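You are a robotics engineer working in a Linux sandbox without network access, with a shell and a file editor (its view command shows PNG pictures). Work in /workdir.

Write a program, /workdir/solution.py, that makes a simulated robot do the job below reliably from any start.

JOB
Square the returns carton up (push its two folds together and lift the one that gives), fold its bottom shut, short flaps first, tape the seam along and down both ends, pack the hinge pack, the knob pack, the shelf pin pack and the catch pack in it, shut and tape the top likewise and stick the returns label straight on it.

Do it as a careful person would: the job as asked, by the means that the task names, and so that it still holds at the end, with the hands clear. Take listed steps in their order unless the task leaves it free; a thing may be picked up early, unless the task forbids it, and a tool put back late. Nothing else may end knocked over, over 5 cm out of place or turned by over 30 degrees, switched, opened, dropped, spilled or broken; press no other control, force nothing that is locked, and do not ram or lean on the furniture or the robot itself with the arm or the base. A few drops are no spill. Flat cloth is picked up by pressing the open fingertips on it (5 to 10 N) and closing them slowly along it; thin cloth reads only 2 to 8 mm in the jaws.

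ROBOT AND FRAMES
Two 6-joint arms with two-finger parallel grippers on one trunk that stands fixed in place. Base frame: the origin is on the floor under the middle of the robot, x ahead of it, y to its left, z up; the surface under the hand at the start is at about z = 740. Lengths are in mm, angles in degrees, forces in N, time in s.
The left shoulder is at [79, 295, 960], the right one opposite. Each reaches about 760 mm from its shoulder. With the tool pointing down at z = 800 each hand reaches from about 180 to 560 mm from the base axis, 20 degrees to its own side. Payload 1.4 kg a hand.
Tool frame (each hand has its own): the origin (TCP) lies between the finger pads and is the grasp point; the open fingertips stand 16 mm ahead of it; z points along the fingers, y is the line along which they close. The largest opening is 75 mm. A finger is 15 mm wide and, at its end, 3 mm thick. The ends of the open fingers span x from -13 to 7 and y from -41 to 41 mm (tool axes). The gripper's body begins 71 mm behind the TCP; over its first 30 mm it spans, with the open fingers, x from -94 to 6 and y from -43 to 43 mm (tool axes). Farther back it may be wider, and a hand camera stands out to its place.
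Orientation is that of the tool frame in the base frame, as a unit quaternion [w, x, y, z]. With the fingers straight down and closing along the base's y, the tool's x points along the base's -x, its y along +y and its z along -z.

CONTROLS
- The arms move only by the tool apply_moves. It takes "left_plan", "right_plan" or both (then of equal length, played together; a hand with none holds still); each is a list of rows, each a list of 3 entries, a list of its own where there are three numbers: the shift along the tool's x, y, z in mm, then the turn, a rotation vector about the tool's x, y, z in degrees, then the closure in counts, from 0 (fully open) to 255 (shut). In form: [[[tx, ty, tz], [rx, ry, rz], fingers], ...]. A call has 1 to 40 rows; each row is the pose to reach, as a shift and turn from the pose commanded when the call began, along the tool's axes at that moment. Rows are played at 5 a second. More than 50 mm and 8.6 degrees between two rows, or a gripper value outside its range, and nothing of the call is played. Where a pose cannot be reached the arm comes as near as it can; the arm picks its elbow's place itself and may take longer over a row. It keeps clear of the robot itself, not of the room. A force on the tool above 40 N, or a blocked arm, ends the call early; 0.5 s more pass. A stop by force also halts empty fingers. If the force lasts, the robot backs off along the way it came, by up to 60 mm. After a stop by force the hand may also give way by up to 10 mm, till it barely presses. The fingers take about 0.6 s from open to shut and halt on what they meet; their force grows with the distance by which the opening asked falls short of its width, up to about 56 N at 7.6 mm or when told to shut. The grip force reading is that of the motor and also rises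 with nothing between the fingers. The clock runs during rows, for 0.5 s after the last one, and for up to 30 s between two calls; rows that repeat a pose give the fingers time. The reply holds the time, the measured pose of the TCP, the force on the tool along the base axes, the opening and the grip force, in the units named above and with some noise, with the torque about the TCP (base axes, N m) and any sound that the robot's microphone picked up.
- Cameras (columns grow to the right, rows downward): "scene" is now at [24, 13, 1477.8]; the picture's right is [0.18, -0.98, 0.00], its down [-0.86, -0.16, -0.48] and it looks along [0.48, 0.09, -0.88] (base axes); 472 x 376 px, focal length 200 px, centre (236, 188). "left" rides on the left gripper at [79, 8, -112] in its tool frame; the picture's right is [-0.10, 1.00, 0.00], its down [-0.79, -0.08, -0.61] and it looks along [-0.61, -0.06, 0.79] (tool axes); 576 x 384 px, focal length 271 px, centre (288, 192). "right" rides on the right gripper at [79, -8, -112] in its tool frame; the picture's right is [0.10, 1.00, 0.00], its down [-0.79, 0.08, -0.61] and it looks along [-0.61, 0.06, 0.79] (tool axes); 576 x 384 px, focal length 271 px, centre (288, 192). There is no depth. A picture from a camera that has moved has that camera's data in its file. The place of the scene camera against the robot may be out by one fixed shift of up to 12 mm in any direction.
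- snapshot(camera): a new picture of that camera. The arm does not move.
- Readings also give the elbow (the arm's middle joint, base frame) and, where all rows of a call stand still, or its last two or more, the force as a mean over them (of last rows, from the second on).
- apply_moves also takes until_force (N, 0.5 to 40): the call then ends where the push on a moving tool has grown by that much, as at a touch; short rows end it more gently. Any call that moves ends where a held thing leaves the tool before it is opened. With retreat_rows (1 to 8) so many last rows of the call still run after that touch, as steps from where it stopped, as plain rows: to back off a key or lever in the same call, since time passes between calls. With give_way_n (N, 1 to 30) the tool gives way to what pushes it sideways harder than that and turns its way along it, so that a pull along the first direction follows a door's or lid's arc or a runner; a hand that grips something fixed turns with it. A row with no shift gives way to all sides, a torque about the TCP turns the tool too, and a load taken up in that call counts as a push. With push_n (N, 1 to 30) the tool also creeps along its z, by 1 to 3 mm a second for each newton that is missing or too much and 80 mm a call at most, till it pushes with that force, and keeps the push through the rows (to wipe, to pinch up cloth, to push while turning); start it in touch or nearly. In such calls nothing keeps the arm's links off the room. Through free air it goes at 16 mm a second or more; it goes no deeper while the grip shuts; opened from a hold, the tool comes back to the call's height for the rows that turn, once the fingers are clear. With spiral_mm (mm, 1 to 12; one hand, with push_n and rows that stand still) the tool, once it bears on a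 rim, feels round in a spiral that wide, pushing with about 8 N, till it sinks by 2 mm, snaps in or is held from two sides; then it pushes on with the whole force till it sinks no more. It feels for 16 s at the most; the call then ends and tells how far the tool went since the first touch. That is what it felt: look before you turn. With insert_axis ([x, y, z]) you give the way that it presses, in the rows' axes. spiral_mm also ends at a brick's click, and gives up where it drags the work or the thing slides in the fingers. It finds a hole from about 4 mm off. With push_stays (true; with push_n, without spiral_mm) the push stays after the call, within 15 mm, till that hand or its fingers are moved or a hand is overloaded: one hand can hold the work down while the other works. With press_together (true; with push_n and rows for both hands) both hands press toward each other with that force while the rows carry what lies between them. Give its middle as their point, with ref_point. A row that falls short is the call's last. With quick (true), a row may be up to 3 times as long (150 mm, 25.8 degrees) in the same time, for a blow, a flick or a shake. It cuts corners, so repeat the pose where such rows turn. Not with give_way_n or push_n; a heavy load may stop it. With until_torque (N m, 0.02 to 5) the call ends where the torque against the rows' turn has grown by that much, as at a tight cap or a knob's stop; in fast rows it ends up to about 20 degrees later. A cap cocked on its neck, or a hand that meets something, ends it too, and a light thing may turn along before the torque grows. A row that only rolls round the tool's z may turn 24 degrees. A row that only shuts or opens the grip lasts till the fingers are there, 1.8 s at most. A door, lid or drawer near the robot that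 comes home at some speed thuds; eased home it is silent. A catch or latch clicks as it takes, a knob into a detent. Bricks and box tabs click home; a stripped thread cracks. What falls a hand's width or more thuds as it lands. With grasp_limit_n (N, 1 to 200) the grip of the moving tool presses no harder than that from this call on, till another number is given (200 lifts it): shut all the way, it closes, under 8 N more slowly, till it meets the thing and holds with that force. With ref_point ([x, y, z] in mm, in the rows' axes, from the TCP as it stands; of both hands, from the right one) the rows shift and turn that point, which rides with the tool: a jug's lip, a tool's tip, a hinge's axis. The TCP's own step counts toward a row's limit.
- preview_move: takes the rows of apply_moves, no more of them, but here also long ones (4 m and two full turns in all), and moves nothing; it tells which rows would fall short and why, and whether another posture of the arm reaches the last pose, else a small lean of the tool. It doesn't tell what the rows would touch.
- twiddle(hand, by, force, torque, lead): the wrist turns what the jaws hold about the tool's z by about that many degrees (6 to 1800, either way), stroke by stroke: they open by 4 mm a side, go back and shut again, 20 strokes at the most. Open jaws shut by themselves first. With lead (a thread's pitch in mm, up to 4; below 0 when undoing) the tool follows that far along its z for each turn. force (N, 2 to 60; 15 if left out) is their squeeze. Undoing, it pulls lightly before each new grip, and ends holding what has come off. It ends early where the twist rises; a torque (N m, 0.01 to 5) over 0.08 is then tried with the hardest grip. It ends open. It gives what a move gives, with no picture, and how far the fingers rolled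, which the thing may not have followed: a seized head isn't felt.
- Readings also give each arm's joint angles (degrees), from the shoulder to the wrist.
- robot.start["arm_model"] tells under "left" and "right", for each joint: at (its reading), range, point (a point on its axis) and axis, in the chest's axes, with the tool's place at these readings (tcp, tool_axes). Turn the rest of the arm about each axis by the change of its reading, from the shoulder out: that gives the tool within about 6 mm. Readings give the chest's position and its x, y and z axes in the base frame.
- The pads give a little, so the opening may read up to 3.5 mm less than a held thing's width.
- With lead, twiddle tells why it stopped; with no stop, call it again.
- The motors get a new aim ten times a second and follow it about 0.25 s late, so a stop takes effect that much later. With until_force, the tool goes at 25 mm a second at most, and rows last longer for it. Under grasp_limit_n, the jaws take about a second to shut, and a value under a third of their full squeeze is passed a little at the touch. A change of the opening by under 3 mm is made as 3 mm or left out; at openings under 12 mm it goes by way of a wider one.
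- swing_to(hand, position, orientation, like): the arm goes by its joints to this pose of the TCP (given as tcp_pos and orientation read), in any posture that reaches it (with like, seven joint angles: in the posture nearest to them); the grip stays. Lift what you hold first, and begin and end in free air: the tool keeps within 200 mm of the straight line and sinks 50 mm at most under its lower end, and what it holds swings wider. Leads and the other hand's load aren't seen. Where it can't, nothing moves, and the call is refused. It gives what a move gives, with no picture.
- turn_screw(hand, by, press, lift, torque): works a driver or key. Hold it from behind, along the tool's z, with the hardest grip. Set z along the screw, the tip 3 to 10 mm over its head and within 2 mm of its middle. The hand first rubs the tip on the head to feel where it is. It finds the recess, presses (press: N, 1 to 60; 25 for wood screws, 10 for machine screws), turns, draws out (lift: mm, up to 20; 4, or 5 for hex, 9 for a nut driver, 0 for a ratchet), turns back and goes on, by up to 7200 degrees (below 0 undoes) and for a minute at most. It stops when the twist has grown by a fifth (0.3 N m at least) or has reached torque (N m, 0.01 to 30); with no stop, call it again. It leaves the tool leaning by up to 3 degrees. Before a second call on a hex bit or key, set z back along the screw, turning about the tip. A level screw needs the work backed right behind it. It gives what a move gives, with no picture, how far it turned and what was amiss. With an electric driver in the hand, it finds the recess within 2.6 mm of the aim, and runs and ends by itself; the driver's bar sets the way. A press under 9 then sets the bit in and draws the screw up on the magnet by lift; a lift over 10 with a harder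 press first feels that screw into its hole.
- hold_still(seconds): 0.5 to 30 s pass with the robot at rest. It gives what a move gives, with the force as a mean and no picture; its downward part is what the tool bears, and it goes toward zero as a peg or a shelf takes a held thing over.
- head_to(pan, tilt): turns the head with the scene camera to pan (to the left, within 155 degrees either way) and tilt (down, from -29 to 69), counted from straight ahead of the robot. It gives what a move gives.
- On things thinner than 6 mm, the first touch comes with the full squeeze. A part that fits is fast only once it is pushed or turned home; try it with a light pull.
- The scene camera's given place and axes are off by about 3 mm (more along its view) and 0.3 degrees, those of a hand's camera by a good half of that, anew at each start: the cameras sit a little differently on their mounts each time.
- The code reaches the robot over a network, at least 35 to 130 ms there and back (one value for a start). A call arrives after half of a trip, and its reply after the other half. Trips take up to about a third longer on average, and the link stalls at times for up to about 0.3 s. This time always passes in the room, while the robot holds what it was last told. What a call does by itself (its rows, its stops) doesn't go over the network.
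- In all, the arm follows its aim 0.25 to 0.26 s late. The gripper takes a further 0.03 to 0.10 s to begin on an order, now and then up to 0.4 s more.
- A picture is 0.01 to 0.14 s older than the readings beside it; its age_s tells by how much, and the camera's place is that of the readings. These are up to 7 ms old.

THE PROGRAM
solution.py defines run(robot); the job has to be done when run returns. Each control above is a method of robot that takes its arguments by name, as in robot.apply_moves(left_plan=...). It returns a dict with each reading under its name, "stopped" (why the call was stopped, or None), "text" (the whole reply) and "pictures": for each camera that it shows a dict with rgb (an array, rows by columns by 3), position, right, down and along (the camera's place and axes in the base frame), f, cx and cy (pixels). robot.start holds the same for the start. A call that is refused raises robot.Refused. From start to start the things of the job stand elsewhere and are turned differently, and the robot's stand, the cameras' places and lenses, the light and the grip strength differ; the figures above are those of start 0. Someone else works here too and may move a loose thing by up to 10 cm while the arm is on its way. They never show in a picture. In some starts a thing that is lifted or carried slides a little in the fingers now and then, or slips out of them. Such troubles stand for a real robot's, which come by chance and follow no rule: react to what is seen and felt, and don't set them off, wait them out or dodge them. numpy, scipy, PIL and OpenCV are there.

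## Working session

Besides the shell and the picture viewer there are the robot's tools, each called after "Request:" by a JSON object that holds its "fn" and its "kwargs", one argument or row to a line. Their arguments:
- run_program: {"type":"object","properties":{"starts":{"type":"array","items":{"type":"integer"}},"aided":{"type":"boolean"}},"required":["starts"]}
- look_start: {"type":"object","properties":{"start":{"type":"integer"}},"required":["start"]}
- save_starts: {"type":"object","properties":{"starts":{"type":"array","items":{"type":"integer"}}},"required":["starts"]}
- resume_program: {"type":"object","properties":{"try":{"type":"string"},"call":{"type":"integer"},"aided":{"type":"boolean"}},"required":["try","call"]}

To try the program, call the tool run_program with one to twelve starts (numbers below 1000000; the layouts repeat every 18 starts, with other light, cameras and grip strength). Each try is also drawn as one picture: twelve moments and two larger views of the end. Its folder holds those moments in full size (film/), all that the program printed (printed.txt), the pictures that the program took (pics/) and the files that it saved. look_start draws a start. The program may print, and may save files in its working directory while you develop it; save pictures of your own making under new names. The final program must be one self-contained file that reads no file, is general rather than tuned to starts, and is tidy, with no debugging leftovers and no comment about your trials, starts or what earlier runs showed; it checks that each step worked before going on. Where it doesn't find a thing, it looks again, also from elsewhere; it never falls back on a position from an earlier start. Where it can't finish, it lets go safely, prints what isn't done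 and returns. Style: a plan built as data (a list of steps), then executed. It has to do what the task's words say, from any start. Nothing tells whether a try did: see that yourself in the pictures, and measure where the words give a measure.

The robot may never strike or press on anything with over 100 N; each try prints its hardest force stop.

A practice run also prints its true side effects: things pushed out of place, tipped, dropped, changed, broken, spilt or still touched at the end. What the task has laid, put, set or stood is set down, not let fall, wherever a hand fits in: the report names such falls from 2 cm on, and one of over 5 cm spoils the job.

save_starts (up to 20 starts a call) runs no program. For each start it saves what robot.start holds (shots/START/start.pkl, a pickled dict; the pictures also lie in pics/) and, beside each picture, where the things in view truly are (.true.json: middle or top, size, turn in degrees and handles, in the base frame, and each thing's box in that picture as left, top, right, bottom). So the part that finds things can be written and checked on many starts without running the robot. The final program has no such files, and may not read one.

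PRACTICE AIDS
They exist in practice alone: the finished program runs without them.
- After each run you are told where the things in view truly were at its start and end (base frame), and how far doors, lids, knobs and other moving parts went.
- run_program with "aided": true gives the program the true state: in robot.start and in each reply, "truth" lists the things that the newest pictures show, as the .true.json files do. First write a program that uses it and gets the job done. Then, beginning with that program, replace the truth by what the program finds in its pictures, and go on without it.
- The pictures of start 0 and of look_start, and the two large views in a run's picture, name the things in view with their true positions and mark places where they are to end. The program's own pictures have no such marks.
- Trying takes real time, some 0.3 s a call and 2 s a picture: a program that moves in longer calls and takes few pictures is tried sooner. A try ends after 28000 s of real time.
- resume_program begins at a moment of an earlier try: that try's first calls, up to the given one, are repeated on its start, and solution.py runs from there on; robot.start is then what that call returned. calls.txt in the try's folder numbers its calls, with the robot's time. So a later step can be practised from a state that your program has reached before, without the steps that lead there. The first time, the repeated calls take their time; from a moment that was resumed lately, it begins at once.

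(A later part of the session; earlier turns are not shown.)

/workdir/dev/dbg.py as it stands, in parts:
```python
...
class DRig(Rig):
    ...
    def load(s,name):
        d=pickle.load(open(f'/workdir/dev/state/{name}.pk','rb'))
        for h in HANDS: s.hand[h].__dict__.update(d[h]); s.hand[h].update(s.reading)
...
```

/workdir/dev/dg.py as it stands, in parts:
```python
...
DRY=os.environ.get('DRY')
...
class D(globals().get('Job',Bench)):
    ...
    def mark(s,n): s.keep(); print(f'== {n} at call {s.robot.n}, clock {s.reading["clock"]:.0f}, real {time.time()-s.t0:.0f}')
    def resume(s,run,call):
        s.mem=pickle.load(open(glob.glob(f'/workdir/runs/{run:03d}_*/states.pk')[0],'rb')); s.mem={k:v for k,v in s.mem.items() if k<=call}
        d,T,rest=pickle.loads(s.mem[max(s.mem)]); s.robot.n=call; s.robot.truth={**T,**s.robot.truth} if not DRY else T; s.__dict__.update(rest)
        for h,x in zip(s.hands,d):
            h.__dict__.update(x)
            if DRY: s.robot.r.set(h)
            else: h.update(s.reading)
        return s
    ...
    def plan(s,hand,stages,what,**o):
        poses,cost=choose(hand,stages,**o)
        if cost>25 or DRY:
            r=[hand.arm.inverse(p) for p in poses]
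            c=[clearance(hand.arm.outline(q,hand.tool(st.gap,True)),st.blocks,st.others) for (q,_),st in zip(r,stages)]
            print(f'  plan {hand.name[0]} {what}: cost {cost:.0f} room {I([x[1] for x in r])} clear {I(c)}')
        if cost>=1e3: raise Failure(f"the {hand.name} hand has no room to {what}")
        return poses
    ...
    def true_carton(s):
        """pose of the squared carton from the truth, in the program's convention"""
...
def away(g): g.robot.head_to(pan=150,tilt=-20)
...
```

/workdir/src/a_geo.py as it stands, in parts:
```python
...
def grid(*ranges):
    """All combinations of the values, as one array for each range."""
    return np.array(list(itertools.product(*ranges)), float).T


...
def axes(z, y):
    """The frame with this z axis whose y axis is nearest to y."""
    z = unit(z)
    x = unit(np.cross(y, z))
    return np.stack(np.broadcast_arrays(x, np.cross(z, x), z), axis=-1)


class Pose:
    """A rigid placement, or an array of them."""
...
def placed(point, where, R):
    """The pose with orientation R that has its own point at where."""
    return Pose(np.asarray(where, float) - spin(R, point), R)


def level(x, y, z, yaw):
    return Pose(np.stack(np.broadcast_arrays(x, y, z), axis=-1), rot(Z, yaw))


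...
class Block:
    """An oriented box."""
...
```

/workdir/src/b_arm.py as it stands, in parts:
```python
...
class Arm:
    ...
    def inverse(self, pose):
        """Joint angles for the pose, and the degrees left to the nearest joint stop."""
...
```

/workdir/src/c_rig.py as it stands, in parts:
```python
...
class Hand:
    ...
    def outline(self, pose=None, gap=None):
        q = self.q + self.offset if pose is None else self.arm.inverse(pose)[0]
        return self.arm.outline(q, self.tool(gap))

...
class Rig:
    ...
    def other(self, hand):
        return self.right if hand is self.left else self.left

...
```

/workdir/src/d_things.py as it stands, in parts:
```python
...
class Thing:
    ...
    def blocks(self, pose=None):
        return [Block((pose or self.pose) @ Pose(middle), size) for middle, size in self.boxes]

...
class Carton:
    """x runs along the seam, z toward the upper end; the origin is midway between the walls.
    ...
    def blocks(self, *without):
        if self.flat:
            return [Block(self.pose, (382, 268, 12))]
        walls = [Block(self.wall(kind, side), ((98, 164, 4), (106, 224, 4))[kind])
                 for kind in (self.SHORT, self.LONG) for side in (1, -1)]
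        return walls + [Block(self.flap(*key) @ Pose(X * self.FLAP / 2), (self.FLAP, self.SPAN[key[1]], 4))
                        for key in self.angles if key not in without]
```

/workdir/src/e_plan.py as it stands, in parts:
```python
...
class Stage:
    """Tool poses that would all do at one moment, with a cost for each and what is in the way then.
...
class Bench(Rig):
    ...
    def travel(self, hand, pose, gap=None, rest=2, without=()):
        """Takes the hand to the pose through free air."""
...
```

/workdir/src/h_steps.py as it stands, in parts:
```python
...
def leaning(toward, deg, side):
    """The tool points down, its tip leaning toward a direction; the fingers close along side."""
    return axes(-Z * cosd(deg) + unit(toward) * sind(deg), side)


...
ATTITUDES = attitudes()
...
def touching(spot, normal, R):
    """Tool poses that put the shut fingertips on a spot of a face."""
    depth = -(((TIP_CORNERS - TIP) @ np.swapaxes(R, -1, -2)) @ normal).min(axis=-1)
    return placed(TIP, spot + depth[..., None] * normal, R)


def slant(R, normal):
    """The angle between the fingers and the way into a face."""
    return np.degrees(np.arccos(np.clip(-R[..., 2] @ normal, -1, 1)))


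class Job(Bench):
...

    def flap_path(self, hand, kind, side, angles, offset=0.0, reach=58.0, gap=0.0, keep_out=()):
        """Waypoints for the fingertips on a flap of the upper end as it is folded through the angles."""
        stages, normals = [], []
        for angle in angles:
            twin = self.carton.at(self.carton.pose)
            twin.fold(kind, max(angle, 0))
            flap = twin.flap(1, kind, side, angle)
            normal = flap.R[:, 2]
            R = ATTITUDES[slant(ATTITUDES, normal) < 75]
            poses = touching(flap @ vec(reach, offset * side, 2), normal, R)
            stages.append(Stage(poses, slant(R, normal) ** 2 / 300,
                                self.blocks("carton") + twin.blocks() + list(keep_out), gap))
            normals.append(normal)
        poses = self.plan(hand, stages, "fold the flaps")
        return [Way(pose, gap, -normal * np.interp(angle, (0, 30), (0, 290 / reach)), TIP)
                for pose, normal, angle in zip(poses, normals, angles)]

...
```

```bash
cd /workdir; cat dev/dg.py; cat solution.py; cat dr lg; cat dev/f.py dev/tips.py
```

```text
# debugging layer over the tidy sources
import sys,pickle,os,time,glob,builtins
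sys.path.insert(0,'/workdir/src')
import importlib
for _m in sorted(glob.glob('/workdir/src/?_*.py')): _last=importlib.import_module(os.path.basename(_m)[:-3]); globals().update({k:v for k,v in vars(_last).items() if not k.startswith('__')})
import e_plan
DRY=os.environ.get('DRY')
def log(*a,**k):
    with open('log.txt','a') as f: builtins.print(*a,file=f)
if not DRY: print=log
np.set_printoptions(precision=1,suppress=True,linewidth=220)
OFF={5:{'left':[0.91,0.16,-0.5,-2.56,0.75,-1.13],'right':[-0.06,0.21,-0.22,-1.66,1.66,-1.18]}}
I=lambda v:' '.join('%.0f'%x for x in v)
class Spy:
    def __init__(s,robot):
        s.r=robot; s.start=robot.start; s.Refused=robot.Refused; s.n=0; s.truth={}; s.fresh={}; s.note(robot.start)
    def note(s,r):
        if r.get('truth') is not None: s.fresh={t['name']:t for t in r['truth']}; s.truth.update(s.fresh)
    def __getattr__(s,name):
        def f(**kw):
            r=getattr(s.r,name)(**kw)
            if name!='preview_move': s.n+=1
            s.note(r); return r
        return f
class D(globals().get('Job',Bench)):
    verbose=False; abort=True; mem={}
    def __init__(s,robot,off=None):
        super().__init__(Spy(robot)); s.t0=time.time()
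        if off:
            for h in s.hands: h.offset=np.array(OFF[off][h.name],float); h.aim.pose=h.pose()
    def keep(s):
        if DRY: return
        s.mem[s.robot.n]=pickle.dumps(([h.__dict__ for h in s.hands],s.robot.truth,{k:v for k,v in s.__dict__.items() if k not in('robot','hands','left','right','reading','t0','mem','verbose')})); pickle.dump(s.mem,open('states.pk','wb'))
    def mark(s,n): s.keep(); print(f'== {n} at call {s.robot.n}, clock {s.reading["clock"]:.0f}, real {time.time()-s.t0:.0f}')
    def resume(s,run,call):
        s.mem=pickle.load(open(glob.glob(f'/workdir/runs/{run:03d}_*/states.pk')[0],'rb')); s.mem={k:v for k,v in s.mem.items() if k<=call}
        d,T,rest=pickle.loads(s.mem[max(s.mem)]); s.robot.n=call; s.robot.truth={**T,**s.robot.truth} if not DRY else T; s.__dict__.update(rest)
        for h,x in zip(s.hands,d):
            h.__dict__.update(x)
            if DRY: s.robot.r.set(h)
            else: h.update(s.reading)
        return s
    def play(s,rows,options):
        for hand,ws in rows.items():
            m=min(hand.arm.inverse(w.pose)[1] for w in ws)
            if m<2: print('  !! room',hand.name,round(m,1))
        ok=super().play(rows,options)
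        if s.verbose or not ok:
            for hand in rows: s.show(hand)
        known=('clock','left_','right_','chest','head pan','left joints','right joints','stopped','stops so far')
        ex=[l for l in s.reading['text'].split('\n') if l and not l.startswith(known)]
        if ex or not ok: print('    TEXT',s.robot.n,ex,(s.reading['stopped'] or '')[:300])
        s.keep()
        if not ok and s.abort and not any(k.startswith('until') for k in options): raise SystemExit('stopped')
        return ok
    def plan(s,hand,stages,what,**o):
        poses,cost=choose(hand,stages,**o)
        if cost>25 or DRY:
            r=[hand.arm.inverse(p) for p in poses]
            c=[clearance(hand.arm.outline(q,hand.tool(st.gap,True)),st.blocks,st.others) for (q,_),st in zip(r,stages)]
            print(f'  plan {hand.name[0]} {what}: cost {cost:.0f} room {I([x[1] for x in r])} clear {I(c)}')
        if cost>=1e3: raise Failure(f"the {hand.name} hand has no room to {what}")
        return poses
    def plan_grip(s,stages,what,hands=None):
        for hand in hands or s.hands:
            i,cost=choose_all(hand,stages)
            r=[hand.arm.inverse(st.poses[i]) for st in stages]
            c=[clearance(hand.arm.outline(q,hand.tool(st.gap,True)),st.blocks,st.others) for (q,_),st in zip(r,stages)]
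            print(f'  grip {hand.name[0]} {what}: cost {cost:.0f} room {I([x[1] for x in r])} clear {I(c)} z0 {I(stages[0].poses[i].R[:,2]*10)} y0 {I(stages[0].poses[i].R[:,1]*10)} q {I(r[0][0])} .. {I(r[-1][0])}')
        return super().plan_grip(stages,what,hands)
    def show(s,hand):
        p=hand.pose(); a=hand.aim.pose
        print(f"[{s.robot.n}] {hand.name[0]} p={I(p.p)} e={I(p.p-a.p)}|{I(rotvec(p.R@a.R.T))} F={I(hand.force)} g={hand.gap:.0f}/{hand.squeeze:.0f} q={I(hand.q)}")
    def snap(s,c,name=None):
        P=dict(s.robot.snapshot(camera=c)['pictures'][c]); P['truth']=s.robot.fresh; P['cam']=c; P['q']={h.name:h.q.copy() for h in s.hands}; P['gap']={h.name:h.gap for h in s.hands}
        if name and not DRY: cv2.imwrite(name+'.png',P['rgb'][:,:,::-1]); pickle.dump(P,open(name+'.pkl','wb'))
        return P
    def state(s,tag='',name=None):
        if DRY: return
        s.snap('scene',name); T=s.robot.fresh
        ab=lambda k:''.join(w[0] for w in k.split()[2:]).replace('f','F',1 if k.split()[2]=='front' else 0)
        print('   ##',s.robot.n,tag,' '.join(f"{ab(k)}={t['now']:.0f}" for k,t in sorted(T.items()) if 'now' in t and abs(t['now'])>1.5 and k.split()[2:]not in(['back','wall'],['right','wall'])),
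              *[f"{k[8:] if k.startswith('returns') else k}:{I(t.get('centre',t.get('top')))} y{t['yaw']:.0f} t{t.get('tilt')}" for k,t in T.items() if 'now' not in t and not any(w in k for w in('pack','label','leaflet','inside'))])
    def from_truth(s):
        T=s.robot.truth
        for k,t in T.items():
            if k.endswith('pack'): s.things[k]=Thing(level(*t['centre'],t['yaw']),[((0,0,0),t['size'])])
        t=T['label feeder']; s.things['feeder']=Thing(level(*t['centre'],t['yaw']),[((0,0,0),(120,118,76)),((0,-26,38),(76,114,2))])
        t=T['returns carton']; c=Carton(level(*t['centre'][:2],746,t['yaw'])@Pose((80,0,0))); c.flat=True; s.things['carton']=c
        s.things['gun']=Gun(level(398,-488,769,-16))
        s.things['leaflet']=Thing(level(745,-219,873,-85),[((0,0,0),(380,110,270))])
    def true_carton(s):
        """pose of the squared carton from the truth, in the program's convention"""
        if DRY: return s.things['carton'].pose
        s.snap('scene'); T=s.robot.fresh
        W={k.split()[2]:t for k,t in T.items() if k.endswith('wall')}
        old=s.things['carton'].pose; out=[]
        for k,t in W.items():
            c,z=vec(*t['centre']),unit(vec(*t['axis'])); e=unit(vec(*t['pivot'])-c)
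            if k=='back': u=e; m=c-82*rot(z,180-t['now'])@u
            else: d=e if k=='left' else -e; u=rot(z,-t['now'])@d; m=c+(112 if k=='left' else -112)*u
            out.append((m,u,z))
        if not out: print('   (walls unseen)'); return old
        m,x,z=np.mean(out,axis=0)
        t=list(W.items())[0]; lw=180-t[1]['now'] if t[0]=='back' else t[1]['now']; s.lw=lw
        if {'left','right'}<=set(W): x=vec(*W['right']['centre'])-vec(*W['left']['centre'])
        z=z*np.sign(z@old.R[:,2]+1e-6); x=x*np.sign(x@old.R[:,0])
        P=Pose(m,axes(z,np.cross(z,x))); k,t=list(W.items())[0]; c=vec(*t['centre']); e=unit(vec(*t['pivot'])-c)
        if k!='back': s.things['carton'].lean=atan2d(e@P.R[:,0]*np.sign(e@P.R[:,1]),abs(e@P.R[:,1]))
        return P
def away(g): g.robot.head_to(pan=150,tilt=-20)
def _watch(s,tag):
    if DRY: return
    P=s.true_carton(); T=s.robot.fresh
    print('   ##',s.robot.n,tag,'mid',I(P.p),'yaw %.0f'%P.yaw,'z',I(P.R[:,2]*100),'dz %.0f'%(P.R[2,0]*224),'lw',T.get('returns carton left wall',{}).get('now'),'F',I(s.left.force),'|',I(s.right.force),' '.join(''.join(w[0] for w in k.split()[2:4]).replace('f','F')+'=%.0f'%v['now'] for k,v in sorted(T.items()) if 'flap' in k and abs(v['now'])>4))
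D.watch=_watch
import sys; sys.path.insert(0,'/workdir/dev')
from dg import *
def run(robot):
    g=D(robot,5).resume(47,58)
    g.carton.pose=g.true_carton() if not DRY else level(377,-129,874,-74); print(g.carton.lean); g.carton.lean=8
    g.fold_short(); g.watch('rel'); g.mark('short')
    away(g)
#!/usr/bin/env python3
# dry run of solution.py: perfect tracking; prints reach warnings
import os,sys,pickle,tempfile
os.environ['DRY']='1'; sys.path[:0]=['/workdir/dev','/workdir']
from dg import *
import lay
class Dry:
    class Refused(Exception): pass
    def __init__(s,n=5):
        s.start=pickle.load(open(f'/workdir/shots/{n}/start.pkl','rb')); s.start['truth']=list(lay.load(n).values()); s.r=dict(s.start); s.r['text']=''; s.r['stopped']=None; s.r['truth']=None
        s.cmd={h:Arm(h).forward(np.delete(np.array(s.r[h+'_joint angles']),2)) for h in HANDS}
    def set(s,h): s.r[h.name+'_joint angles']=list(np.insert(h.q,2,0)); s.r[h.name+'_finger_gap']=h.gap; s.cmd[h.name]=h.sent
    def apply_moves(s,**kw):
        for h in HANDS:
            if h+'_plan' in kw:
                p,r,c=kw[h+'_plan'][-1]; s.cmd[h]=s.cmd[h]@Pose(p,from_rotvec(r)); n=len(kw[h+'_plan'])
                s.r[h+'_joint angles']=list(np.insert(Arm(h).inverse(s.cmd[h])[0],2,0)); s.r[h+'_finger_gap']=round(75*(1-c/255),1)
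        s.r['clock']+=n/5+.6
        return dict(s.r)
    def hold_still(s,**kw): return dict(s.r)
    head_to=snapshot=hold_still
if __name__=='__main__':
    import solution
    os.chdir(tempfile.mkdtemp()); solution.run(Dry(int(sys.argv[1]) if len(sys.argv)>1 else 5))
#!/bin/bash
d=$(ls -d /workdir/runs/* | tail -${1:-1} | head -1); echo $d; cat $d/log.txt | cut -c1-${2:-190}
#!/usr/bin/env python3
# crop montage of the newest run's pictures: f.py kind cols scale [index...]   kind: film | scene | left | right
import sys,glob,cv2,numpy as np
d=sorted(glob.glob('/workdir/runs/*'))[-1]; kind,cols,sc=sys.argv[1],int(sys.argv[2]),float(sys.argv[3])
fs=sorted(glob.glob(d+'/film/*.png' if kind=='film' else d+f'/pics/*_{kind}.png' if kind in('scene','left','right') else d+f'/{kind}*.png'))
if sys.argv[4:]: fs=[fs[int(i)] for i in sys.argv[4:]]
ims=[]
for f in fs:
    im=cv2.imread(f); h,w=im.shape[:2]
    if kind=='film': im=im[int(h*.2):int(h*.75),int(w*.33):int(w*.85)]
    if kind=='scene': im=im[int(h*.2):int(h*.75),int(w*.3):int(w*.9)]
    im=cv2.resize(im,None,fx=sc,fy=sc,interpolation=cv2.INTER_CUBIC if sc>1 else cv2.INTER_AREA)
    cv2.putText(im,f.split('/')[-1][:-4],(3,14),0,0.45,(0,255,255),1); ims.append(im)
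H=max(i.shape[0] for i in ims);W=max(i.shape[1] for i in ims)
ims=[cv2.copyMakeBorder(i,0,H-i.shape[0],0,W-i.shape[1],0) for i in ims]
while len(ims)%cols: ims.append(np.zeros_like(ims[0]))
cv2.imwrite('/workdir/v/a.png',np.vstack([np.hstack(ims[i:i+cols]) for i in range(0,len(ims),cols)]))
import os,sys; os.environ['DRY']='1'; sys.path.insert(0,'/workdir/dev')
from dg import *
run,a,b=map(int,sys.argv[1:4])
mem=pickle.load(open(glob.glob(f'/workdir/runs/{run:03d}_*/states.pk')[0],'rb'))
for k in sorted(mem):
    if a<=k<=b:
      d,T,rest=pickle.loads(mem[k]); s=f'{k}'
      for x in d:
        H=Hand.__new__(Hand); H.__dict__.update(x); P=H.pose(); s+=f" | tip {I(P@TIP)} aim {I(H.aim.pose@TIP)} F {I(H.force)} z {I(P.R[:,2]*10)} x {I(P.R[:,0]*10)}"
      print(s)
```

View /workdir/start0/pics/000_scene.png

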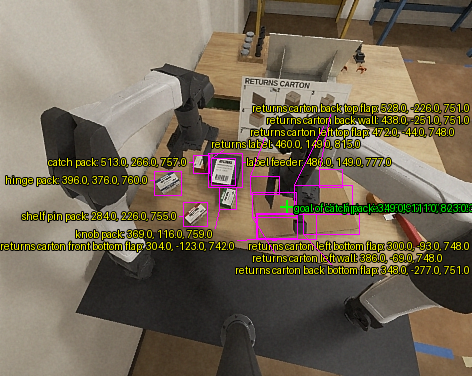

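```bash
cd /workdir; ./lg; ls runs/048_start5 runs/048_start5/film; ls v | head -80; python3 dev/f.py film 4 0.8; python3 -c "
import cv2;print(cv2.imread('/workdir/v/a.png').shape)"
```

```text
/workdir/runs/048_start5
16.308970884736755
  plan l fold the flaps: cost 32 room 30 32 49 62 57 61 65 53 clear 37 16 16 16 16 16 16 8
  plan r fold the flaps: cost 32 room 18 20 30 45 52 56 54 57 clear 34 16 16 16 16 15 14 8
   ## 63 0 mid 378 -124 874 yaw -74 z 0 0 100 dz 0 lw 75.0 F -2 1 -0 | 2 -3 -0 
   ## 65 25 mid 369 -125 874 yaw -43 z 0 0 100 dz 0 lw 50.3 F -1 2 -1 | -3 0 -1 
   ## 67 50 mid 366 -125 874 yaw -28 z 0 0 100 dz 0 lw 35.4 F -3 3 -1 | 2 -1 2 
   ## 69 75 mid 364 -125 874 yaw -23 z 0 0 100 dz 0 lw 26.4 F -3 2 -1 | -2 -1 -0 
   ## 71 100 mid 364 -125 874 yaw -21 z 0 0 100 dz 0 lw 23.1 F -2 3 6 | -1 -2 6 
   ## 73 116 mid 366 -125 874 yaw -20 z 0 0 100 dz 0 lw 18.6 F -4 4 6 | -0 -2 2 
   ## 75 132 mid 377 -127 874 yaw -13 z 0 0 100 dz 0 lw 4.4 F -4 4 12 | -2 -2 6 
   ## 78 rel mid 343 -122 878 yaw -164 z 2 -8 100 dz -1 lw 38.0 F -0 0 -1 | 0 0 -1 
== short at call 78, clock 122, real 35
runs/048_start5:
calls.txt
film
film.png
log.txt
pics
printed.txt
solution.py
states.pk

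runs/048_start5/film:
00_67s.png
01_75s.png
02_87s.png
03_93s.png
04_96s.png
05_104s.png
06_110s.png
07_112s.png
08_115s.png
09_117s.png
10_122s.png
11_125s.png
a.png
all1.png
all2.png
b.png
c.png
h.png
lay.png
o.png
s0.png
(528, 1064, 3)
```

View /workdir/v/a.png

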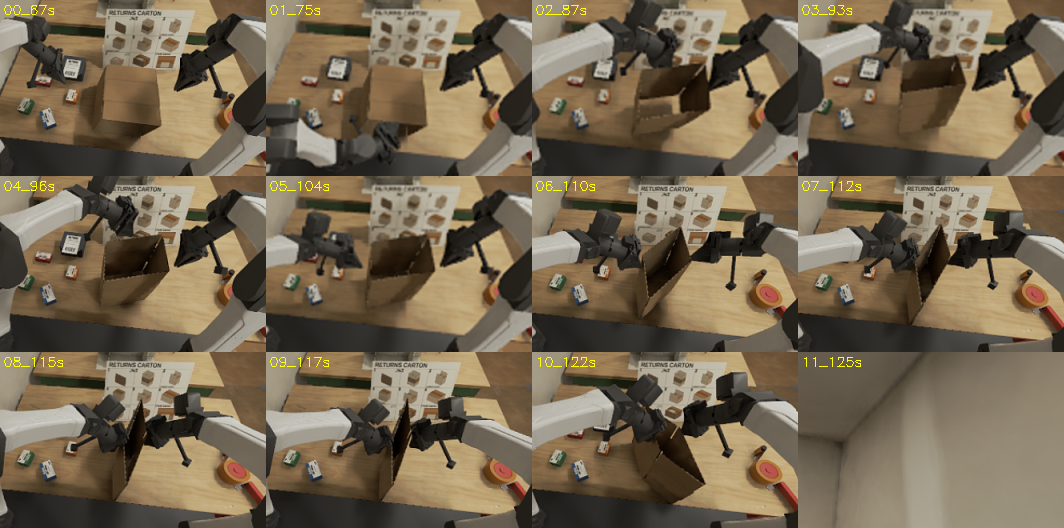

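```bash
cd /workdir; python3 dev/tips.py 48 60 68; python3 - <<'E'
import json,glob
fs=sorted(glob.glob('/workdir/shots/5/pics/*scene*.true.json')+glob.glob('/workdir/shots/5/*scene*.true.json'))
T=json.load(open(fs[0]))
T=T if isinstance(T,list) else T.get('things',T)
for t in T:
    if 'carton' in t['name'] and ('left' in t['name'] or t['name']=='returns carton' or 'front' in t['name']): print(t)
E
cat runs/047_start5/log.txt | cut -c1-170 | tail -14
```

```text
60 | tip 345 1 976 aim 344 5 975 F 0 0 1 z 0 -9 -3 x -3 3 -9 | tip 395 -296 952 aim 393 -296 951 F -0 0 0 z 0 3 -9 x -10 0 -0
61 | tip 344 1 975 aim 344 5 975 F -1 0 1 z 0 -9 -3 x -3 3 -9 | tip 407 -262 971 aim 410 -260 976 F 3 -2 1 z 4 8 -4 x -8 1 -6
62 | tip 344 -17 979 aim 347 -16 981 F -2 1 -0 z -0 -9 -3 x -3 3 -9 | tip 407 -240 982 aim 408 -241 981 F 2 -3 -0 z 4 8 -3 x -6 0 -8
64 | tip 348 -46 979 aim 351 -43 977 F -1 2 -1 z 1 -9 -5 x -2 5 -9 | tip 403 -214 978 aim 405 -217 978 F -3 0 -1 z 3 8 -5 x -7 -1 -7
66 | tip 349 -64 960 aim 353 -63 963 F -3 3 -1 z 1 -8 -6 x -2 6 -8 | tip 394 -193 961 aim 402 -196 965 F 2 -1 2 z 3 7 -6 x -6 -4 -7
68 | tip 353 -72 939 aim 355 -75 943 F -3 2 -1 z 1 -6 -8 x -2 7 -6 | tip 396 -184 940 aim 400 -183 944 F -2 -1 -0 z 3 5 -8 x -6 -5 -6
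{'name': 'returns carton', 'centre': [393.0, -97.0, 742.0], 'size': [220.0, 106.0, 4.0], 'yaw': -90.0, 'tilt': 0, 'foot_top_z': [740.0, 743.0]}
{'name': 'returns carton left bottom flap', 'centre': [304.0, -67.0, 748.0], 'handles': [[271.0, -93.0, 749.0]], 'moves': 'turns', 'axis': [0.0, -1.0, 0.03], 'pivot': [344.0, -67.0, 748.0], 'now': 0.0, 'shut_open': [90.0, 0.0], 'box': [241, 209, 281, 232]}
{'name': 'returns carton front bottom flap', 'centre': [300.0, -97.0, 742.0], 'handles': [[267.0, -61.0, 742.0]], 'moves': 'turns', 'axis': [0.0, 1.0, 0.0], 'pivot': [340.0, -97.0, 742.0], 'now': 0.0, 'shut_open': [90.0, 0.0], 'box': [241, 215, 297, 236]}
{'name': 'returns carton left wall', 'centre': [394.0, -67.0, 748.0], 'moves': 'turns', 'axis': [-1.0, 0.0, 0.0], 'pivot': [393.0, -147.0, 749.0], 'now': 2.0, 'shut_open': [90.0, 0.0], 'box': [242, 189, 282, 213]}
{'name': 'returns carton left top flap', 'centre': [483.0, -67.0, 748.0], 'handles': [[516.0, -67.0, 748.0]], 'moves': 'turns', 'axis': [0.0, 1.0, -0.03], 'pivot': [443.0, -67.0, 748.0], 'now': 0.0, 'shut_open': [90.0, 0.0], 'box': [245, 173, 281, 191]}
{'name': 'returns carton front top flap', 'centre': [487.0, -97.0, 742.0], 'handles': [[520.0, -97.0, 742.0]], 'moves': 'turns', 'axis': [0.0, -1.0, 0.0], 'pivot': [447.0, -97.0, 742.0], 'now': 0.0, 'shut_open': [90.0, 0.0]}
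12.591171417398389
  grip l stand the carton up: cost 32 room 32 49 65 46 53 48 44 clear 38 40 39 40 40 35 28 z0 4 -9 -2 y0 4 -0 9 q 69 18 141 -56 95 -67 .. 36 35 73 20 54 -19
  grip r stand the carton up: cost 45 room 8 32 36 11 18 21 23 clear 38 40 40 40 40 40 40 z0 9 3 -4 y0 -4 0 -9 q 68 -33 167 -12 132 -58 .. 22 21 78 65 72 -83
   ## 43 pinched mid 407 -122 831 yaw -91 z -100 2 9 dz -5 lw 78.2 F 1 -2 -0 | -2 0 -1 bb=-5
   ## 45 up mid 385 -130 863 yaw -93 z -91 4 40 dz -0 lw 76.7 F -1 -1 -1 | -1 0 0 bb=-8
   ## 47 up mid 319 -126 896 yaw -92 z -53 3 85 dz 3 lw 76.6 F -2 2 -2 | -1 0 -1 
   ## 49 up mid 333 -136 908 yaw -75 z -12 -2 99 dz 3 lw 75.2 F -5 3 -3 | -1 1 1 
   ## 51 up mid 328 -133 882 yaw -75 z -9 -3 100 dz -1 lw 75.1 F -0 -0 0 | -1 1 0 
   ## 53 up mid 350 -129 875 yaw -75 z -1 -0 -100 dz -1 lw 75.0 F -5 3 1 | -1 1 1 
   ## 55 up mid 380 -127 886 yaw -75 z -18 -5 -98 dz 0 lw 75.0 F -2 4 8 | -1 1 -1 
   ## 58 rel mid 377 -129 874 yaw -74 z 0 0 100 dz 0 lw 75.0 F -2 1 -2 | -1 1 0 
== stood at call 58, clock 96, real 36
```

```bash
cd /workdir; python3 - <<'E'
s=open('src/h_steps.py').read()
i=s.index('    def flap_path(')
s=s[:i]+'''    def flap_path(self, hand, kind, side, angles, offsets=0.0, reach=62.0, keep_out=(), others=None):
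        """Waypoints for the fingertips on a flap of the upper end as it is folded through the angles."""
        stages, normals = [], []
        for angle, offset in np.broadcast(angles, offsets):
            twin = self.carton.at(self.carton.pose)
            twin.angles[1, kind, side] = max(angle, 0)
            flap = twin.flap(1, kind, side, angle)
            normal = flap.R[:, 2]
            R = ATTITUDES[slant(ATTITUDES, normal) < 75]
            poses = touching(flap @ vec(reach, offset, 2), normal, R)
            stages.append(Stage(poses, slant(R, normal) ** 2 / 300,
                                self.blocks("carton") + twin.blocks() + list(keep_out), 0, others))
            normals.append(normal)
        poses = self.plan(hand, stages, "fold the flaps")
        return [Way(pose, 0, -normal * np.interp(angle, (0, 30), (0, 290 / reach)), TIP)
                for pose, normal, angle in zip(poses, normals, angles)]

    def hold_flap(self, hand, side, end):
        """Pinches an upright long flap near one of its ends."""
        key = (1, Carton.LONG, side)
        flap = self.carton.flap(*key)
        along, slew, face = grid((45, 60, 75), range(-40, 41, 10), (1, -1))
        spots = (Carton.FLAP - 26) * X + along[:, None] * Y * np.sign(end * flap.R[:, 1] @ self.carton.pose.R[:, 0])
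        poses = flap @ placed(TIP, spots, rot(Z, slew) @ axes(-X, face[:, None] * Z))
        beyond = Block(self.carton.pose @ Pose((-end * 220, 0, 300)), (400, 900, 400))
        stage = Stage(poses, (along - 65) ** 2 / 200 + slew ** 2 / 300,
                      self.blocks("carton") + self.carton.blocks(key) + [beyond], 40, shifts=[Z * 45])
        pose, = self.plan(hand, [stage], "hold the carton")
        self.travel(hand, pose + Z * 45, 44)
        self.go(hand, pose, step=12, rest=2)
        self.go(hand, Way(gap=0), rest=4)

    def let_go(self, hand):
        self.go(hand, Way(gap=36), rest=4)
        self.go(hand, hand.aim.pose + Z * 50, step=15)

    def fold_short(self, side):
        carton, angles = self.carton, (-18, 0, 25, 50, 75, 100, 116, 132)
        hand = self.right if side > 0 else self.left
        holder = self.other(hand)
        self.travel(hand, self.standby(hand), 0)
        self.hold_flap(holder, -side, -side)
        self.watch("held")
        toward = np.sign(-side * carton.flap(1, Carton.SHORT, side).R[:, 1] @ carton.pose.R[:, 1])
        path = self.flap_path(hand, Carton.SHORT, side, angles, toward * np.interp(angles, (25, 75), (40, 0)),
                              others=holder.outline())
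        self.travel(hand, path[0].pose, 0, rest=0)
        for angle, way in zip(angles[1:], path[1:]):
            self.go(hand, way, step=10, rest=2)
            self.watch(angle)
        self.go(hand, *[Way(way.pose, at=TIP) for way in path[-2:3:-1]], path[4].pose + Z * 70, step=12)
        carton.angles[1, Carton.SHORT, side] = 90
        self.watch("released")
        self.let_go(holder)

    def standby(self, hand):
        side = hand.arm.side
        return placed(TIP, self.carton.pose @ vec(side * 220, 0, 0) * (1, 1, 0) + Z * 1040,
                      leaning(self.carton.pose.p - hand.arm.base - Z * (self.carton.pose.p[2] - hand.arm.base[2]), 30, Y))

    def watch(self, tag):
        pass
'''
open('src/h_steps.py','w').write(s)
E
cat > solution.py <<'E'
import sys; sys.path.insert(0,'/workdir/dev')
from dg import *
def run(robot):
    g=D(robot,5).resume(47,58)
    g.carton.pose=g.true_carton() if not DRY else level(377,-129,874,-74); g.carton.lean=15
    g.fold_short(1); g.watch('rel'); g.mark('short1')
    g.carton.pose=g.true_carton()
    if DRY: g.carton.lean=3
    g.fold_short(-1); g.watch('rel'); g.mark('short2')
    away(g)
E
./dr
```

```text
  plan l hold the carton: cost 3 room 38 clear 17
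  plan r fold the flaps: cost 7 room 18 28 25 30 29 27 23 25 clear 37 16 16 16 16 16 16 15
== short1 at call 73, clock 31, real 3
  plan r hold the carton: cost 1225 room -8 clear 40Traceback (most recent call last):
  File "/workdir/./dr", line 24, in <module>
    os.chdir(tempfile.mkdtemp()); solution.run(Dry(int(sys.argv[1]) if len(sys.argv)>1 else 5))
                                  ~~~~~~~~~~~~^^^^^^^^^^^^^^^^^^^^^^^^^^^^^^^^^^^^^^^^^^^^^^^^^
  File "/workdir/solution.py", line 9, in run
    g.fold_short(-1); g.watch('rel'); g.mark('short2')
    ~~~~~~~~~~~~^^^^
  File "/workdir/src/h_steps.py", line 240, in fold_short
    self.hold_flap(holder, -side, -side)
    ~~~~~~~~~~~~~~^^^^^^^^^^^^^^^^^^^^^^
  File "/workdir/src/h_steps.py", line 226, in hold_flap
    pose, = self.plan(hand, [stage], "hold the carton")
            ~~~~~~~~~^^^^^^^^^^^^^^^^^^^^^^^^^^^^^^^^^^
  File "/workdir/dev/dg.py", line 62, in plan
    if cost>=1e3: raise Failure(f"the {hand.name} hand has no room to {what}")
                  ^^^^^^^^^^^^^^^^^^^^^^^^^^^^^^^^^^^^^^^^^^^^^^^^^^^^^^^^^^^^
a_geo.Failure: the right hand has no room to hold the carton
```

```bash
cd /workdir; python3 - <<'E'
s=open('src/h_steps.py').read()
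s=s.replace("self.hold_flap(holder, -side, -side)","self.hold_flap(holder, -1, -side)")
s=s.replace("toward = np.sign(-side * carton.flap","toward = np.sign(-carton.flap")
s=s.replace("grid((45, 60, 75), range(-40, 41, 10), (1, -1))","grid((45, 60, 75), range(-60, 61, 10), (1, -1))")
open('src/h_steps.py','w').write(s)
E
./dr
```

```text
  plan l hold the carton: cost 3 room 38 clear 17
  plan r fold the flaps: cost 7 room 18 28 25 30 29 27 23 25 clear 37 16 16 16 16 16 16 15
== short1 at call 73, clock 31, real 2
  plan r hold the carton: cost 1051 room 8 clear 16Traceback (most recent call last):
  File "/workdir/./dr", line 24, in <module>
    os.chdir(tempfile.mkdtemp()); solution.run(Dry(int(sys.argv[1]) if len(sys.argv)>1 else 5))
                                  ~~~~~~~~~~~~^^^^^^^^^^^^^^^^^^^^^^^^^^^^^^^^^^^^^^^^^^^^^^^^^
  File "/workdir/solution.py", line 9, in run
    g.fold_short(-1); g.watch('rel'); g.mark('short2')
    ~~~~~~~~~~~~^^^^
  File "/workdir/src/h_steps.py", line 240, in fold_short
    self.hold_flap(holder, -1, -side)
    ~~~~~~~~~~~~~~^^^^^^^^^^^^^^^^^^^
  File "/workdir/src/h_steps.py", line 226, in hold_flap
    pose, = self.plan(hand, [stage], "hold the carton")
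            ~~~~~~~~~^^^^^^^^^^^^^^^^^^^^^^^^^^^^^^^^^^
  File "/workdir/dev/dg.py", line 62, in plan
    if cost>=1e3: raise Failure(f"the {hand.name} hand has no room to {what}")
                  ^^^^^^^^^^^^^^^^^^^^^^^^^^^^^^^^^^^^^^^^^^^^^^^^^^^^^^^^^^^^
a_geo.Failure: the right hand has no room to hold the carton
```

```bash
cd /workdir; python3 - <<'E'
s=open('src/h_steps.py').read()
s=s.replace("40, shifts=[Z * 45])\n        pose, =","40, shifts=[-45 * poses.R[..., 2]])\n        pose, =")
s=s.replace("self.travel(hand, pose + Z * 45, 44)\n        self.go(hand, pose, step=12, rest=2)\n        self.go(hand, Way(gap=0), rest=4)\n\n    def let_go","self.travel(hand, pose @ Pose(-45 * Z), 44)\n        self.go(hand, pose, step=12, rest=2)\n        self.go(hand, Way(gap=0), rest=4)\n\n    def let_go")
s=s.replace("self.go(hand, hand.aim.pose + Z * 50, step=15)","self.go(hand, hand.aim.pose @ Pose(-45 * Z), step=15)")
open('src/h_steps.py','w').write(s)
E
./dr
```

```text
  plan l hold the carton: cost 3 room 38 clear 17
  plan r fold the flaps: cost 7 room 18 28 25 30 29 27 23 25 clear 37 16 16 16 16 16 16 15
== short1 at call 73, clock 31, real 3
  plan r hold the carton: cost 1052 room 8 clear 16Traceback (most recent call last):
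  File "/workdir/./dr", line 24, in <module>
    os.chdir(tempfile.mkdtemp()); solution.run(Dry(int(sys.argv[1]) if len(sys.argv)>1 else 5))
                                  ~~~~~~~~~~~~^^^^^^^^^^^^^^^^^^^^^^^^^^^^^^^^^^^^^^^^^^^^^^^^^
  File "/workdir/solution.py", line 9, in run
    g.fold_short(-1); g.watch('rel'); g.mark('short2')
    ~~~~~~~~~~~~^^^^
  File "/workdir/src/h_steps.py", line 240, in fold_short
    self.hold_flap(holder, -1, -side)
    ~~~~~~~~~~~~~~^^^^^^^^^^^^^^^^^^^
  File "/workdir/src/h_steps.py", line 226, in hold_flap
    pose, = self.plan(hand, [stage], "hold the carton")
            ~~~~~~~~~^^^^^^^^^^^^^^^^^^^^^^^^^^^^^^^^^^
  File "/workdir/dev/dg.py", line 62, in plan
    if cost>=1e3: raise Failure(f"the {hand.name} hand has no room to {what}")
                  ^^^^^^^^^^^^^^^^^^^^^^^^^^^^^^^^^^^^^^^^^^^^^^^^^^^^^^^^^^^^
a_geo.Failure: the right hand has no room to hold the carton
```

```bash
cd /workdir; cat > /tmp/t.py <<'E'
import os,sys; os.environ['DRY']='1'; sys.path.insert(0,'/workdir/dev')
from dg import *
c=Carton(level(377,-129,874,-74),3); arm=Arm('right')
for bend in (0,-10,-20):
  flap=c.flap(1,1,-1,bend)
  for face in (1,-1):
    o=[]
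    for slew in range(-80,81,20):
        P=flap@placed(TIP,55*X+60*Y*np.sign(flap.R[:,1]@c.pose.R[:,0]),rot(Z,slew)@axes(-X,face*Z))
        q,r=arm.inverse(P); o.append(f"{slew}:{r:.0f}/{arm.inverse(P@Pose(-45*Z))[1]:.0f}(J4 {q[3]:.0f} J6 {q[5]:.0f})")
    print(bend,face,*o)
E
python3 /tmp/t.py
```

```text
0 1 -80:-45/-48(J4 121 J6 -163) -60:-12/-24(J4 100 J6 -130) -40:1/-11(J4 87 J6 -107) -20:8/-3(J4 80 J6 -90) 0:8/-2(J4 80 J6 -77) 20:5/-5(J4 83 J6 -64) 40:-1/-12(J4 89 J6 -50) 60:-11/-22(J4 99 J6 -34) 80:-25/-33(J4 113 J6 -13)
0 -1 -80:-19/-27(J4 107 J6 16) -60:-4/-15(J4 92 J6 40) -40:4/-7(J4 84 J6 58) -20:8/-2(J4 80 J6 72) 0:9/-2(J4 79 J6 85) 20:4/-7(J4 84 J6 100) 40:-5/-17(J4 93 J6 117) 60:-21/-31(J4 108 J6 139) 80:-48/-51(J4 126 J6 166)
-10 1 -80:-55/-59(J4 119 J6 -173) -60:-20/-30(J4 96 J6 -138) -40:8/-4(J4 79 J6 -110) -20:17/6(J4 71 J6 -90) 0:18/8(J4 70 J6 -75) 20:14/3(J4 74 J6 -60) 40:6/-6(J4 82 J6 -44) 60:-7/-18(J4 95 J6 -26) 80:-24/-32(J4 112 J6 -3)
-10 -1 -80:-18/-26(J4 106 J6 6) -60:0/-11(J4 88 J6 33) -40:12/-1(J4 76 J6 53) -20:17/6(J4 71 J6 69) 0:18/8(J4 70 J6 85) 20:14/3(J4 74 J6 101) 40:-4/-12(J4 86 J6 122) 60:-30/-38(J4 104 J6 148) 80:-59/-61(J4 124 J6 177)
-20 1 -80:-57/-54(J4 117 J6 175) -60:-29/-42(J4 92 J6 -147) -40:4/-8(J4 71 J6 -114) -20:27/15(J4 61 J6 -90) 0:28/17(J4 60 J6 -72) 20:22/10(J4 66 J6 -56) 40:12/-1(J4 76 J6 -38) 60:-4/-15(J4 92 J6 -17) 80:-23/-31(J4 111 J6 8)
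-20 -1 -80:-17/-24(J4 105 J6 -4) -60:4/-8(J4 84 J6 25) -40:19/5(J4 69 J6 48) -20:26/14(J4 62 J6 66) 0:28/17(J4 60 J6 84) 20:15/9(J4 66 J6 103) 40:-10/-21(J4 80 J6 128) 60:-41/-49(J4 101 J6 159) 80:-54/-52(J4 122 J6 -172)
```

```bash
cd /workdir; cat > solution.py <<'E'
import sys; sys.path.insert(0,'/workdir/dev')
from dg import *
def run(robot):
    g=D(robot,5).resume(47,58)
    g.carton.pose=g.true_carton() if not DRY else level(377,-129,874,-74); g.carton.lean=15
    g.fold_short(1); g.watch('rel'); g.mark('short1')
    away(g)
E
./dr
```

```text
  plan l hold the carton: cost 3 room 38 clear 17
  plan r fold the flaps: cost 7 room 18 28 25 30 29 27 23 25 clear 37 16 16 16 16 16 16 15
== short1 at call 73, clock 31, real 2
```

Request:
{"fn": "resume_program", "kwargs": {
  "try": "047_start5",
  "call": 58,
  "aided": true
}}

```text
start 5: the program crashed; ended at 125 s after 20 calls; force stops 1, the hardest at 55 N; side effects: returns front bottom is still touched; returns right bottom is still touched; picture: runs/049_start5/film.png
truly, at the start (base frame, mm): returns carton middle [393.0, -97.0, 742.0], turned -90.0 degrees; hinge pack middle [292.0, 218.0, 760.0], turned 31.0 degrees; returns carton inside top [346.0, -97.0, 823.0], turned -90.0 degrees; knob pack middle [344.0, 339.0, 759.0], turned 170.0 degrees; shelf pin pack middle [500.0, 291.0, 755.0], turned 85.0 degrees; catch pack middle [422.0, 123.0, 757.0], turned 173.0 degrees; returns label middle [558.0, 144.0, 815.0], turned -94.0 degrees; returns carton left bottom flap middle [304.0, -67.0, 748.0], turned to 0.0 degrees (shut 90.0, open 0.0); returns carton front bottom flap middle [300.0, -97.0, 742.0], turned to 0.0 degrees (shut 90.0, open 0.0); returns carton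 left wall middle [394.0, -67.0, 748.0], turned to 2.0 degrees (shut 90.0, open 0.0); returns carton back bottom flap middle [299.0, -257.0, 751.0], turned to 0.0 degrees (shut 90.0, open 0.0); returns carton back wall middle [393.0, -257.0, 751.0], turned to 178.0 degrees (shut 90.0, open 0.0); returns carton left top flap middle [483.0, -67.0, 748.0], turned to 0.0 degrees (shut 90.0, open 0.0); returns carton front top flap middle [487.0, -97.0, 742.0], turned to 0.0 degrees (shut 90.0, open 0.0); returns carton back top flap middle [487.0, -257.0, 751.0], turned to 0.0 degrees (shut 90.0, open 0.0); label feeder middle [583.0, 142.0, 777.0], turned -94.0 degrees
truly, at the end (base frame, mm): returns carton middle [294.0, -130.0, 874.0], turned -74.0 degrees; hinge pack middle [292.0, 218.0, 760.0], turned 31.0 degrees; knob pack middle [344.0, 339.0, 759.0], turned 170.0 degrees; catch pack middle [422.0, 123.0, 757.0], turned 173.0 degrees; returns carton right bottom flap middle [380.0, -175.0, 963.0], turned to 9.5 degrees (shut 90.0, open 0.0); returns carton right wall middle [385.0, -180.0, 874.0], turned to 118.0 degrees (shut 90.0, open 0.0); returns carton front bottom flap middle [292.0, -130.0, 968.0], turned to -2.6 degrees (shut 90.0, open 0.0); returns carton left bottom flap middle [321.0, 34.0, 964.0], turned to 0.0 degrees (shut 90.0, open 0.0); returns carton right top flap middle [385.0, -180.0, 784.0], turned to -0.0 degrees (shut 90.0, open 0.0); returns carton back bottom flap middle [412.0, -17.0, 968.0], turned to -0.5 degrees (shut 90.0, open 0.0); returns carton left wall middle [321.0, 34.0, 874.0], turned to 118.0 degrees (shut 90.0, open 0.0); returns carton back wall middle [412.0, -17.0, 874.0], turned to 62.0 degrees (shut 90.0,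 open 0.0); returns carton front top flap middle [294.0, -130.0, 780.0], turned to -0.8 degrees (shut 90.0, open 0.0); returns carton back top flap middle [411.0, -17.0, 780.0], turned to 2.1 degrees (shut 90.0, open 0.0); returns carton left top flap middle [321.0, 34.0, 784.0], turned to 0.1 degrees (shut 90.0, open 0.0); carton leaflet middle [745.0, -219.0, 873.0], turned -85.0 degrees
truly, parts that move: returns carton left bottom flap turns from 90 (shut) to 0 (open) degrees: 0 at the start, 0 to 0 on the way, 0 at the end; returns carton front bottom flap turns from 90 (shut) to 0 (open) degrees: 0 at the start, -2.7 to 0.3 on the way, -2.6 at the end; returns carton left wall turns from 90 (shut) to 0 (open) degrees: 2 at the start, 2 to 118.3 on the way, 118 at the end; returns carton back bottom flap turns from 90 (shut) to 0 (open) degrees: 0 at the start, -0.5 to 0 on the way, -0.5 at the end; returns carton back wall turns from 90 (shut) to 0 (open) degrees: 178 at the start, 61.7 to 178 on the way, 62 at the end; returns carton left top flap turns from 90 (shut) to 0 (open) degrees: 0 at the start, 0 to 1.3 on the way, 0.1 at the end; returns carton front top flap turns from 90 (shut) to 0 (open) degrees: 0 at the start, -3.2 to 0.9 on the way, -0.8 at the end; returns carton back top flap turns from 90 (shut) to 0 (open) degrees: 0 at the start, 0 to 4.2 on the way, 2.1 at the end
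stopped
```

```bash
cd /workdir; ./lg; python3 dev/f.py scene 4 1
```

```text
/workdir/runs/049_start5
   ## 64 held mid 373 -129 875 yaw -74 z -1 0 100 dz 1 lw 75.4 F -1 3 -0 | 1 -0 -1 
   ## 67 0 mid 373 -126 874 yaw -74 z -1 0 100 dz 1 lw 77.5 F -0 3 2 | -1 -0 -2 
   ## 69 25 mid 361 -88 874 yaw -73 z 0 0 100 dz 0 lw 106.6 F -2 3 2 | 0 -2 1 rb=9
   ## 71 50 mid 357 -82 874 yaw -73 z 0 0 100 dz 0 lw 111.9 F -1 2 1 | 4 -4 1 rb=9
   ## 73 75 mid 351 -74 874 yaw -73 z 0 0 100 dz 0 lw 118.1 F -1 1 1 | -2 -1 0 
   ## 75 100 mid 351 -74 874 yaw -73 z 0 0 100 dz 0 lw 118.3 F -0 1 1 | -1 -7 17 rb=6
   ## 77 116 mid 354 -73 874 yaw -73 z 0 0 100 dz 0 lw 117.7 F -2 2 3 | 3 -9 28 bt=4 rb=10
[78] r p=408 -194 924 e=0 0 0|0 0 0 F=-0 -3 1 g=0/0 q=13 20 93 68 95 88
    TEXT 78 [] stopped in row 3 (right hand): the force on the tool passed its limit at 55 N (the readings are from after the stop); the commanded pose is now the measured one
```

View /workdir/v/a.png

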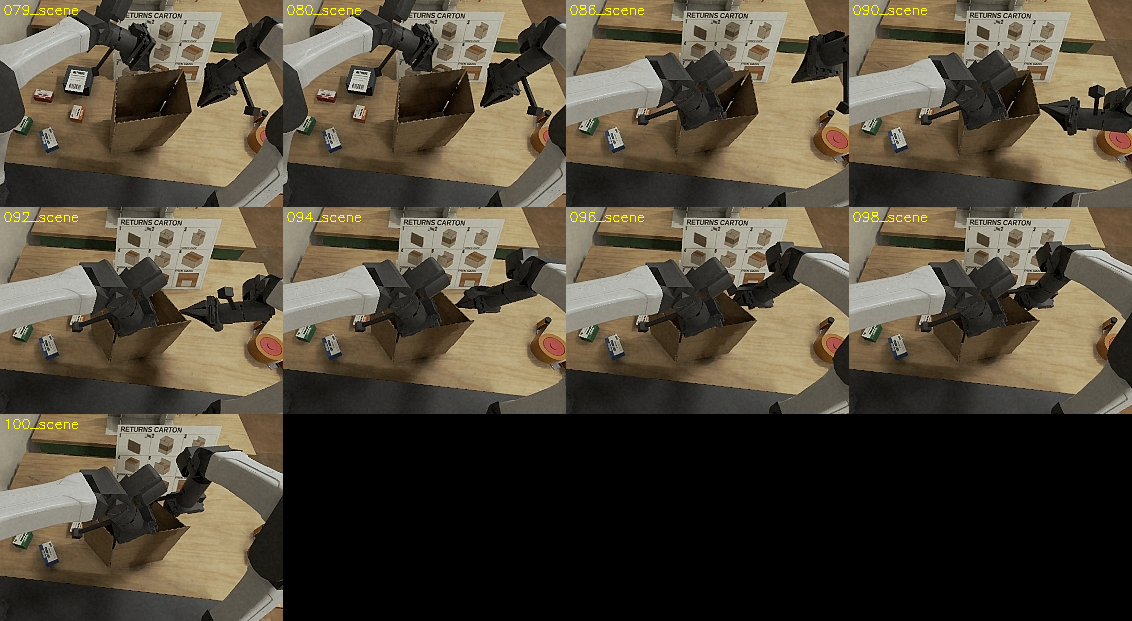

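```bash
cd /workdir; python3 dev/tips.py 49 63 77 | cut -c1-200
```

```text
63 | tip 279 -72 983 aim 279 -72 982 F -1 3 -0 z 1 -5 -9 x -2 8 -5 | tip 433 -340 1038 aim 437 -341 1040 F 1 -0 -1 z 4 2 -9 x -9 0 -4
65 | tip 279 -71 983 aim 279 -72 982 F -2 2 0 z 1 -5 -9 x -2 8 -5 | tip 366 -264 976 aim 367 -263 980 F 0 1 1 z 4 8 -4 x 2 3 9
66 | tip 279 -72 983 aim 279 -72 982 F -0 3 2 z 1 -5 -9 x -2 8 -5 | tip 369 -245 985 aim 367 -243 985 F -1 -0 -2 z 3 8 -5 x 1 5 9
68 | tip 280 -72 983 aim 279 -72 982 F -2 3 2 z 1 -5 -9 x -2 8 -5 | tip 371 -215 981 aim 367 -215 981 F 0 -2 1 z 2 8 -6 x -1 6 8
70 | tip 280 -71 983 aim 279 -72 982 F -1 2 1 z 1 -5 -9 x -2 8 -5 | tip 396 -195 963 aim 387 -192 966 F 4 -4 1 z 2 5 -9 x -3 9 4
72 | tip 280 -71 983 aim 279 -72 982 F -1 1 1 z 1 -5 -9 x -2 8 -5 | tip 411 -180 938 aim 407 -178 942 F -2 -1 0 z 1 3 -9 x -3 9 3
74 | tip 280 -71 983 aim 279 -72 982 F -0 1 1 z 1 -5 -9 x -2 8 -5 | tip 407 -182 919 aim 407 -175 917 F -1 -7 17 z 1 1 -10 x -3 10 1
76 | tip 283 -69 983 aim 279 -72 982 F -2 2 3 z 1 -5 -9 x -2 8 -5 | tip 403 -189 908 aim 407 -179 901 F 3 -9 28 z -0 -0 -10 x -3 10 -0
```

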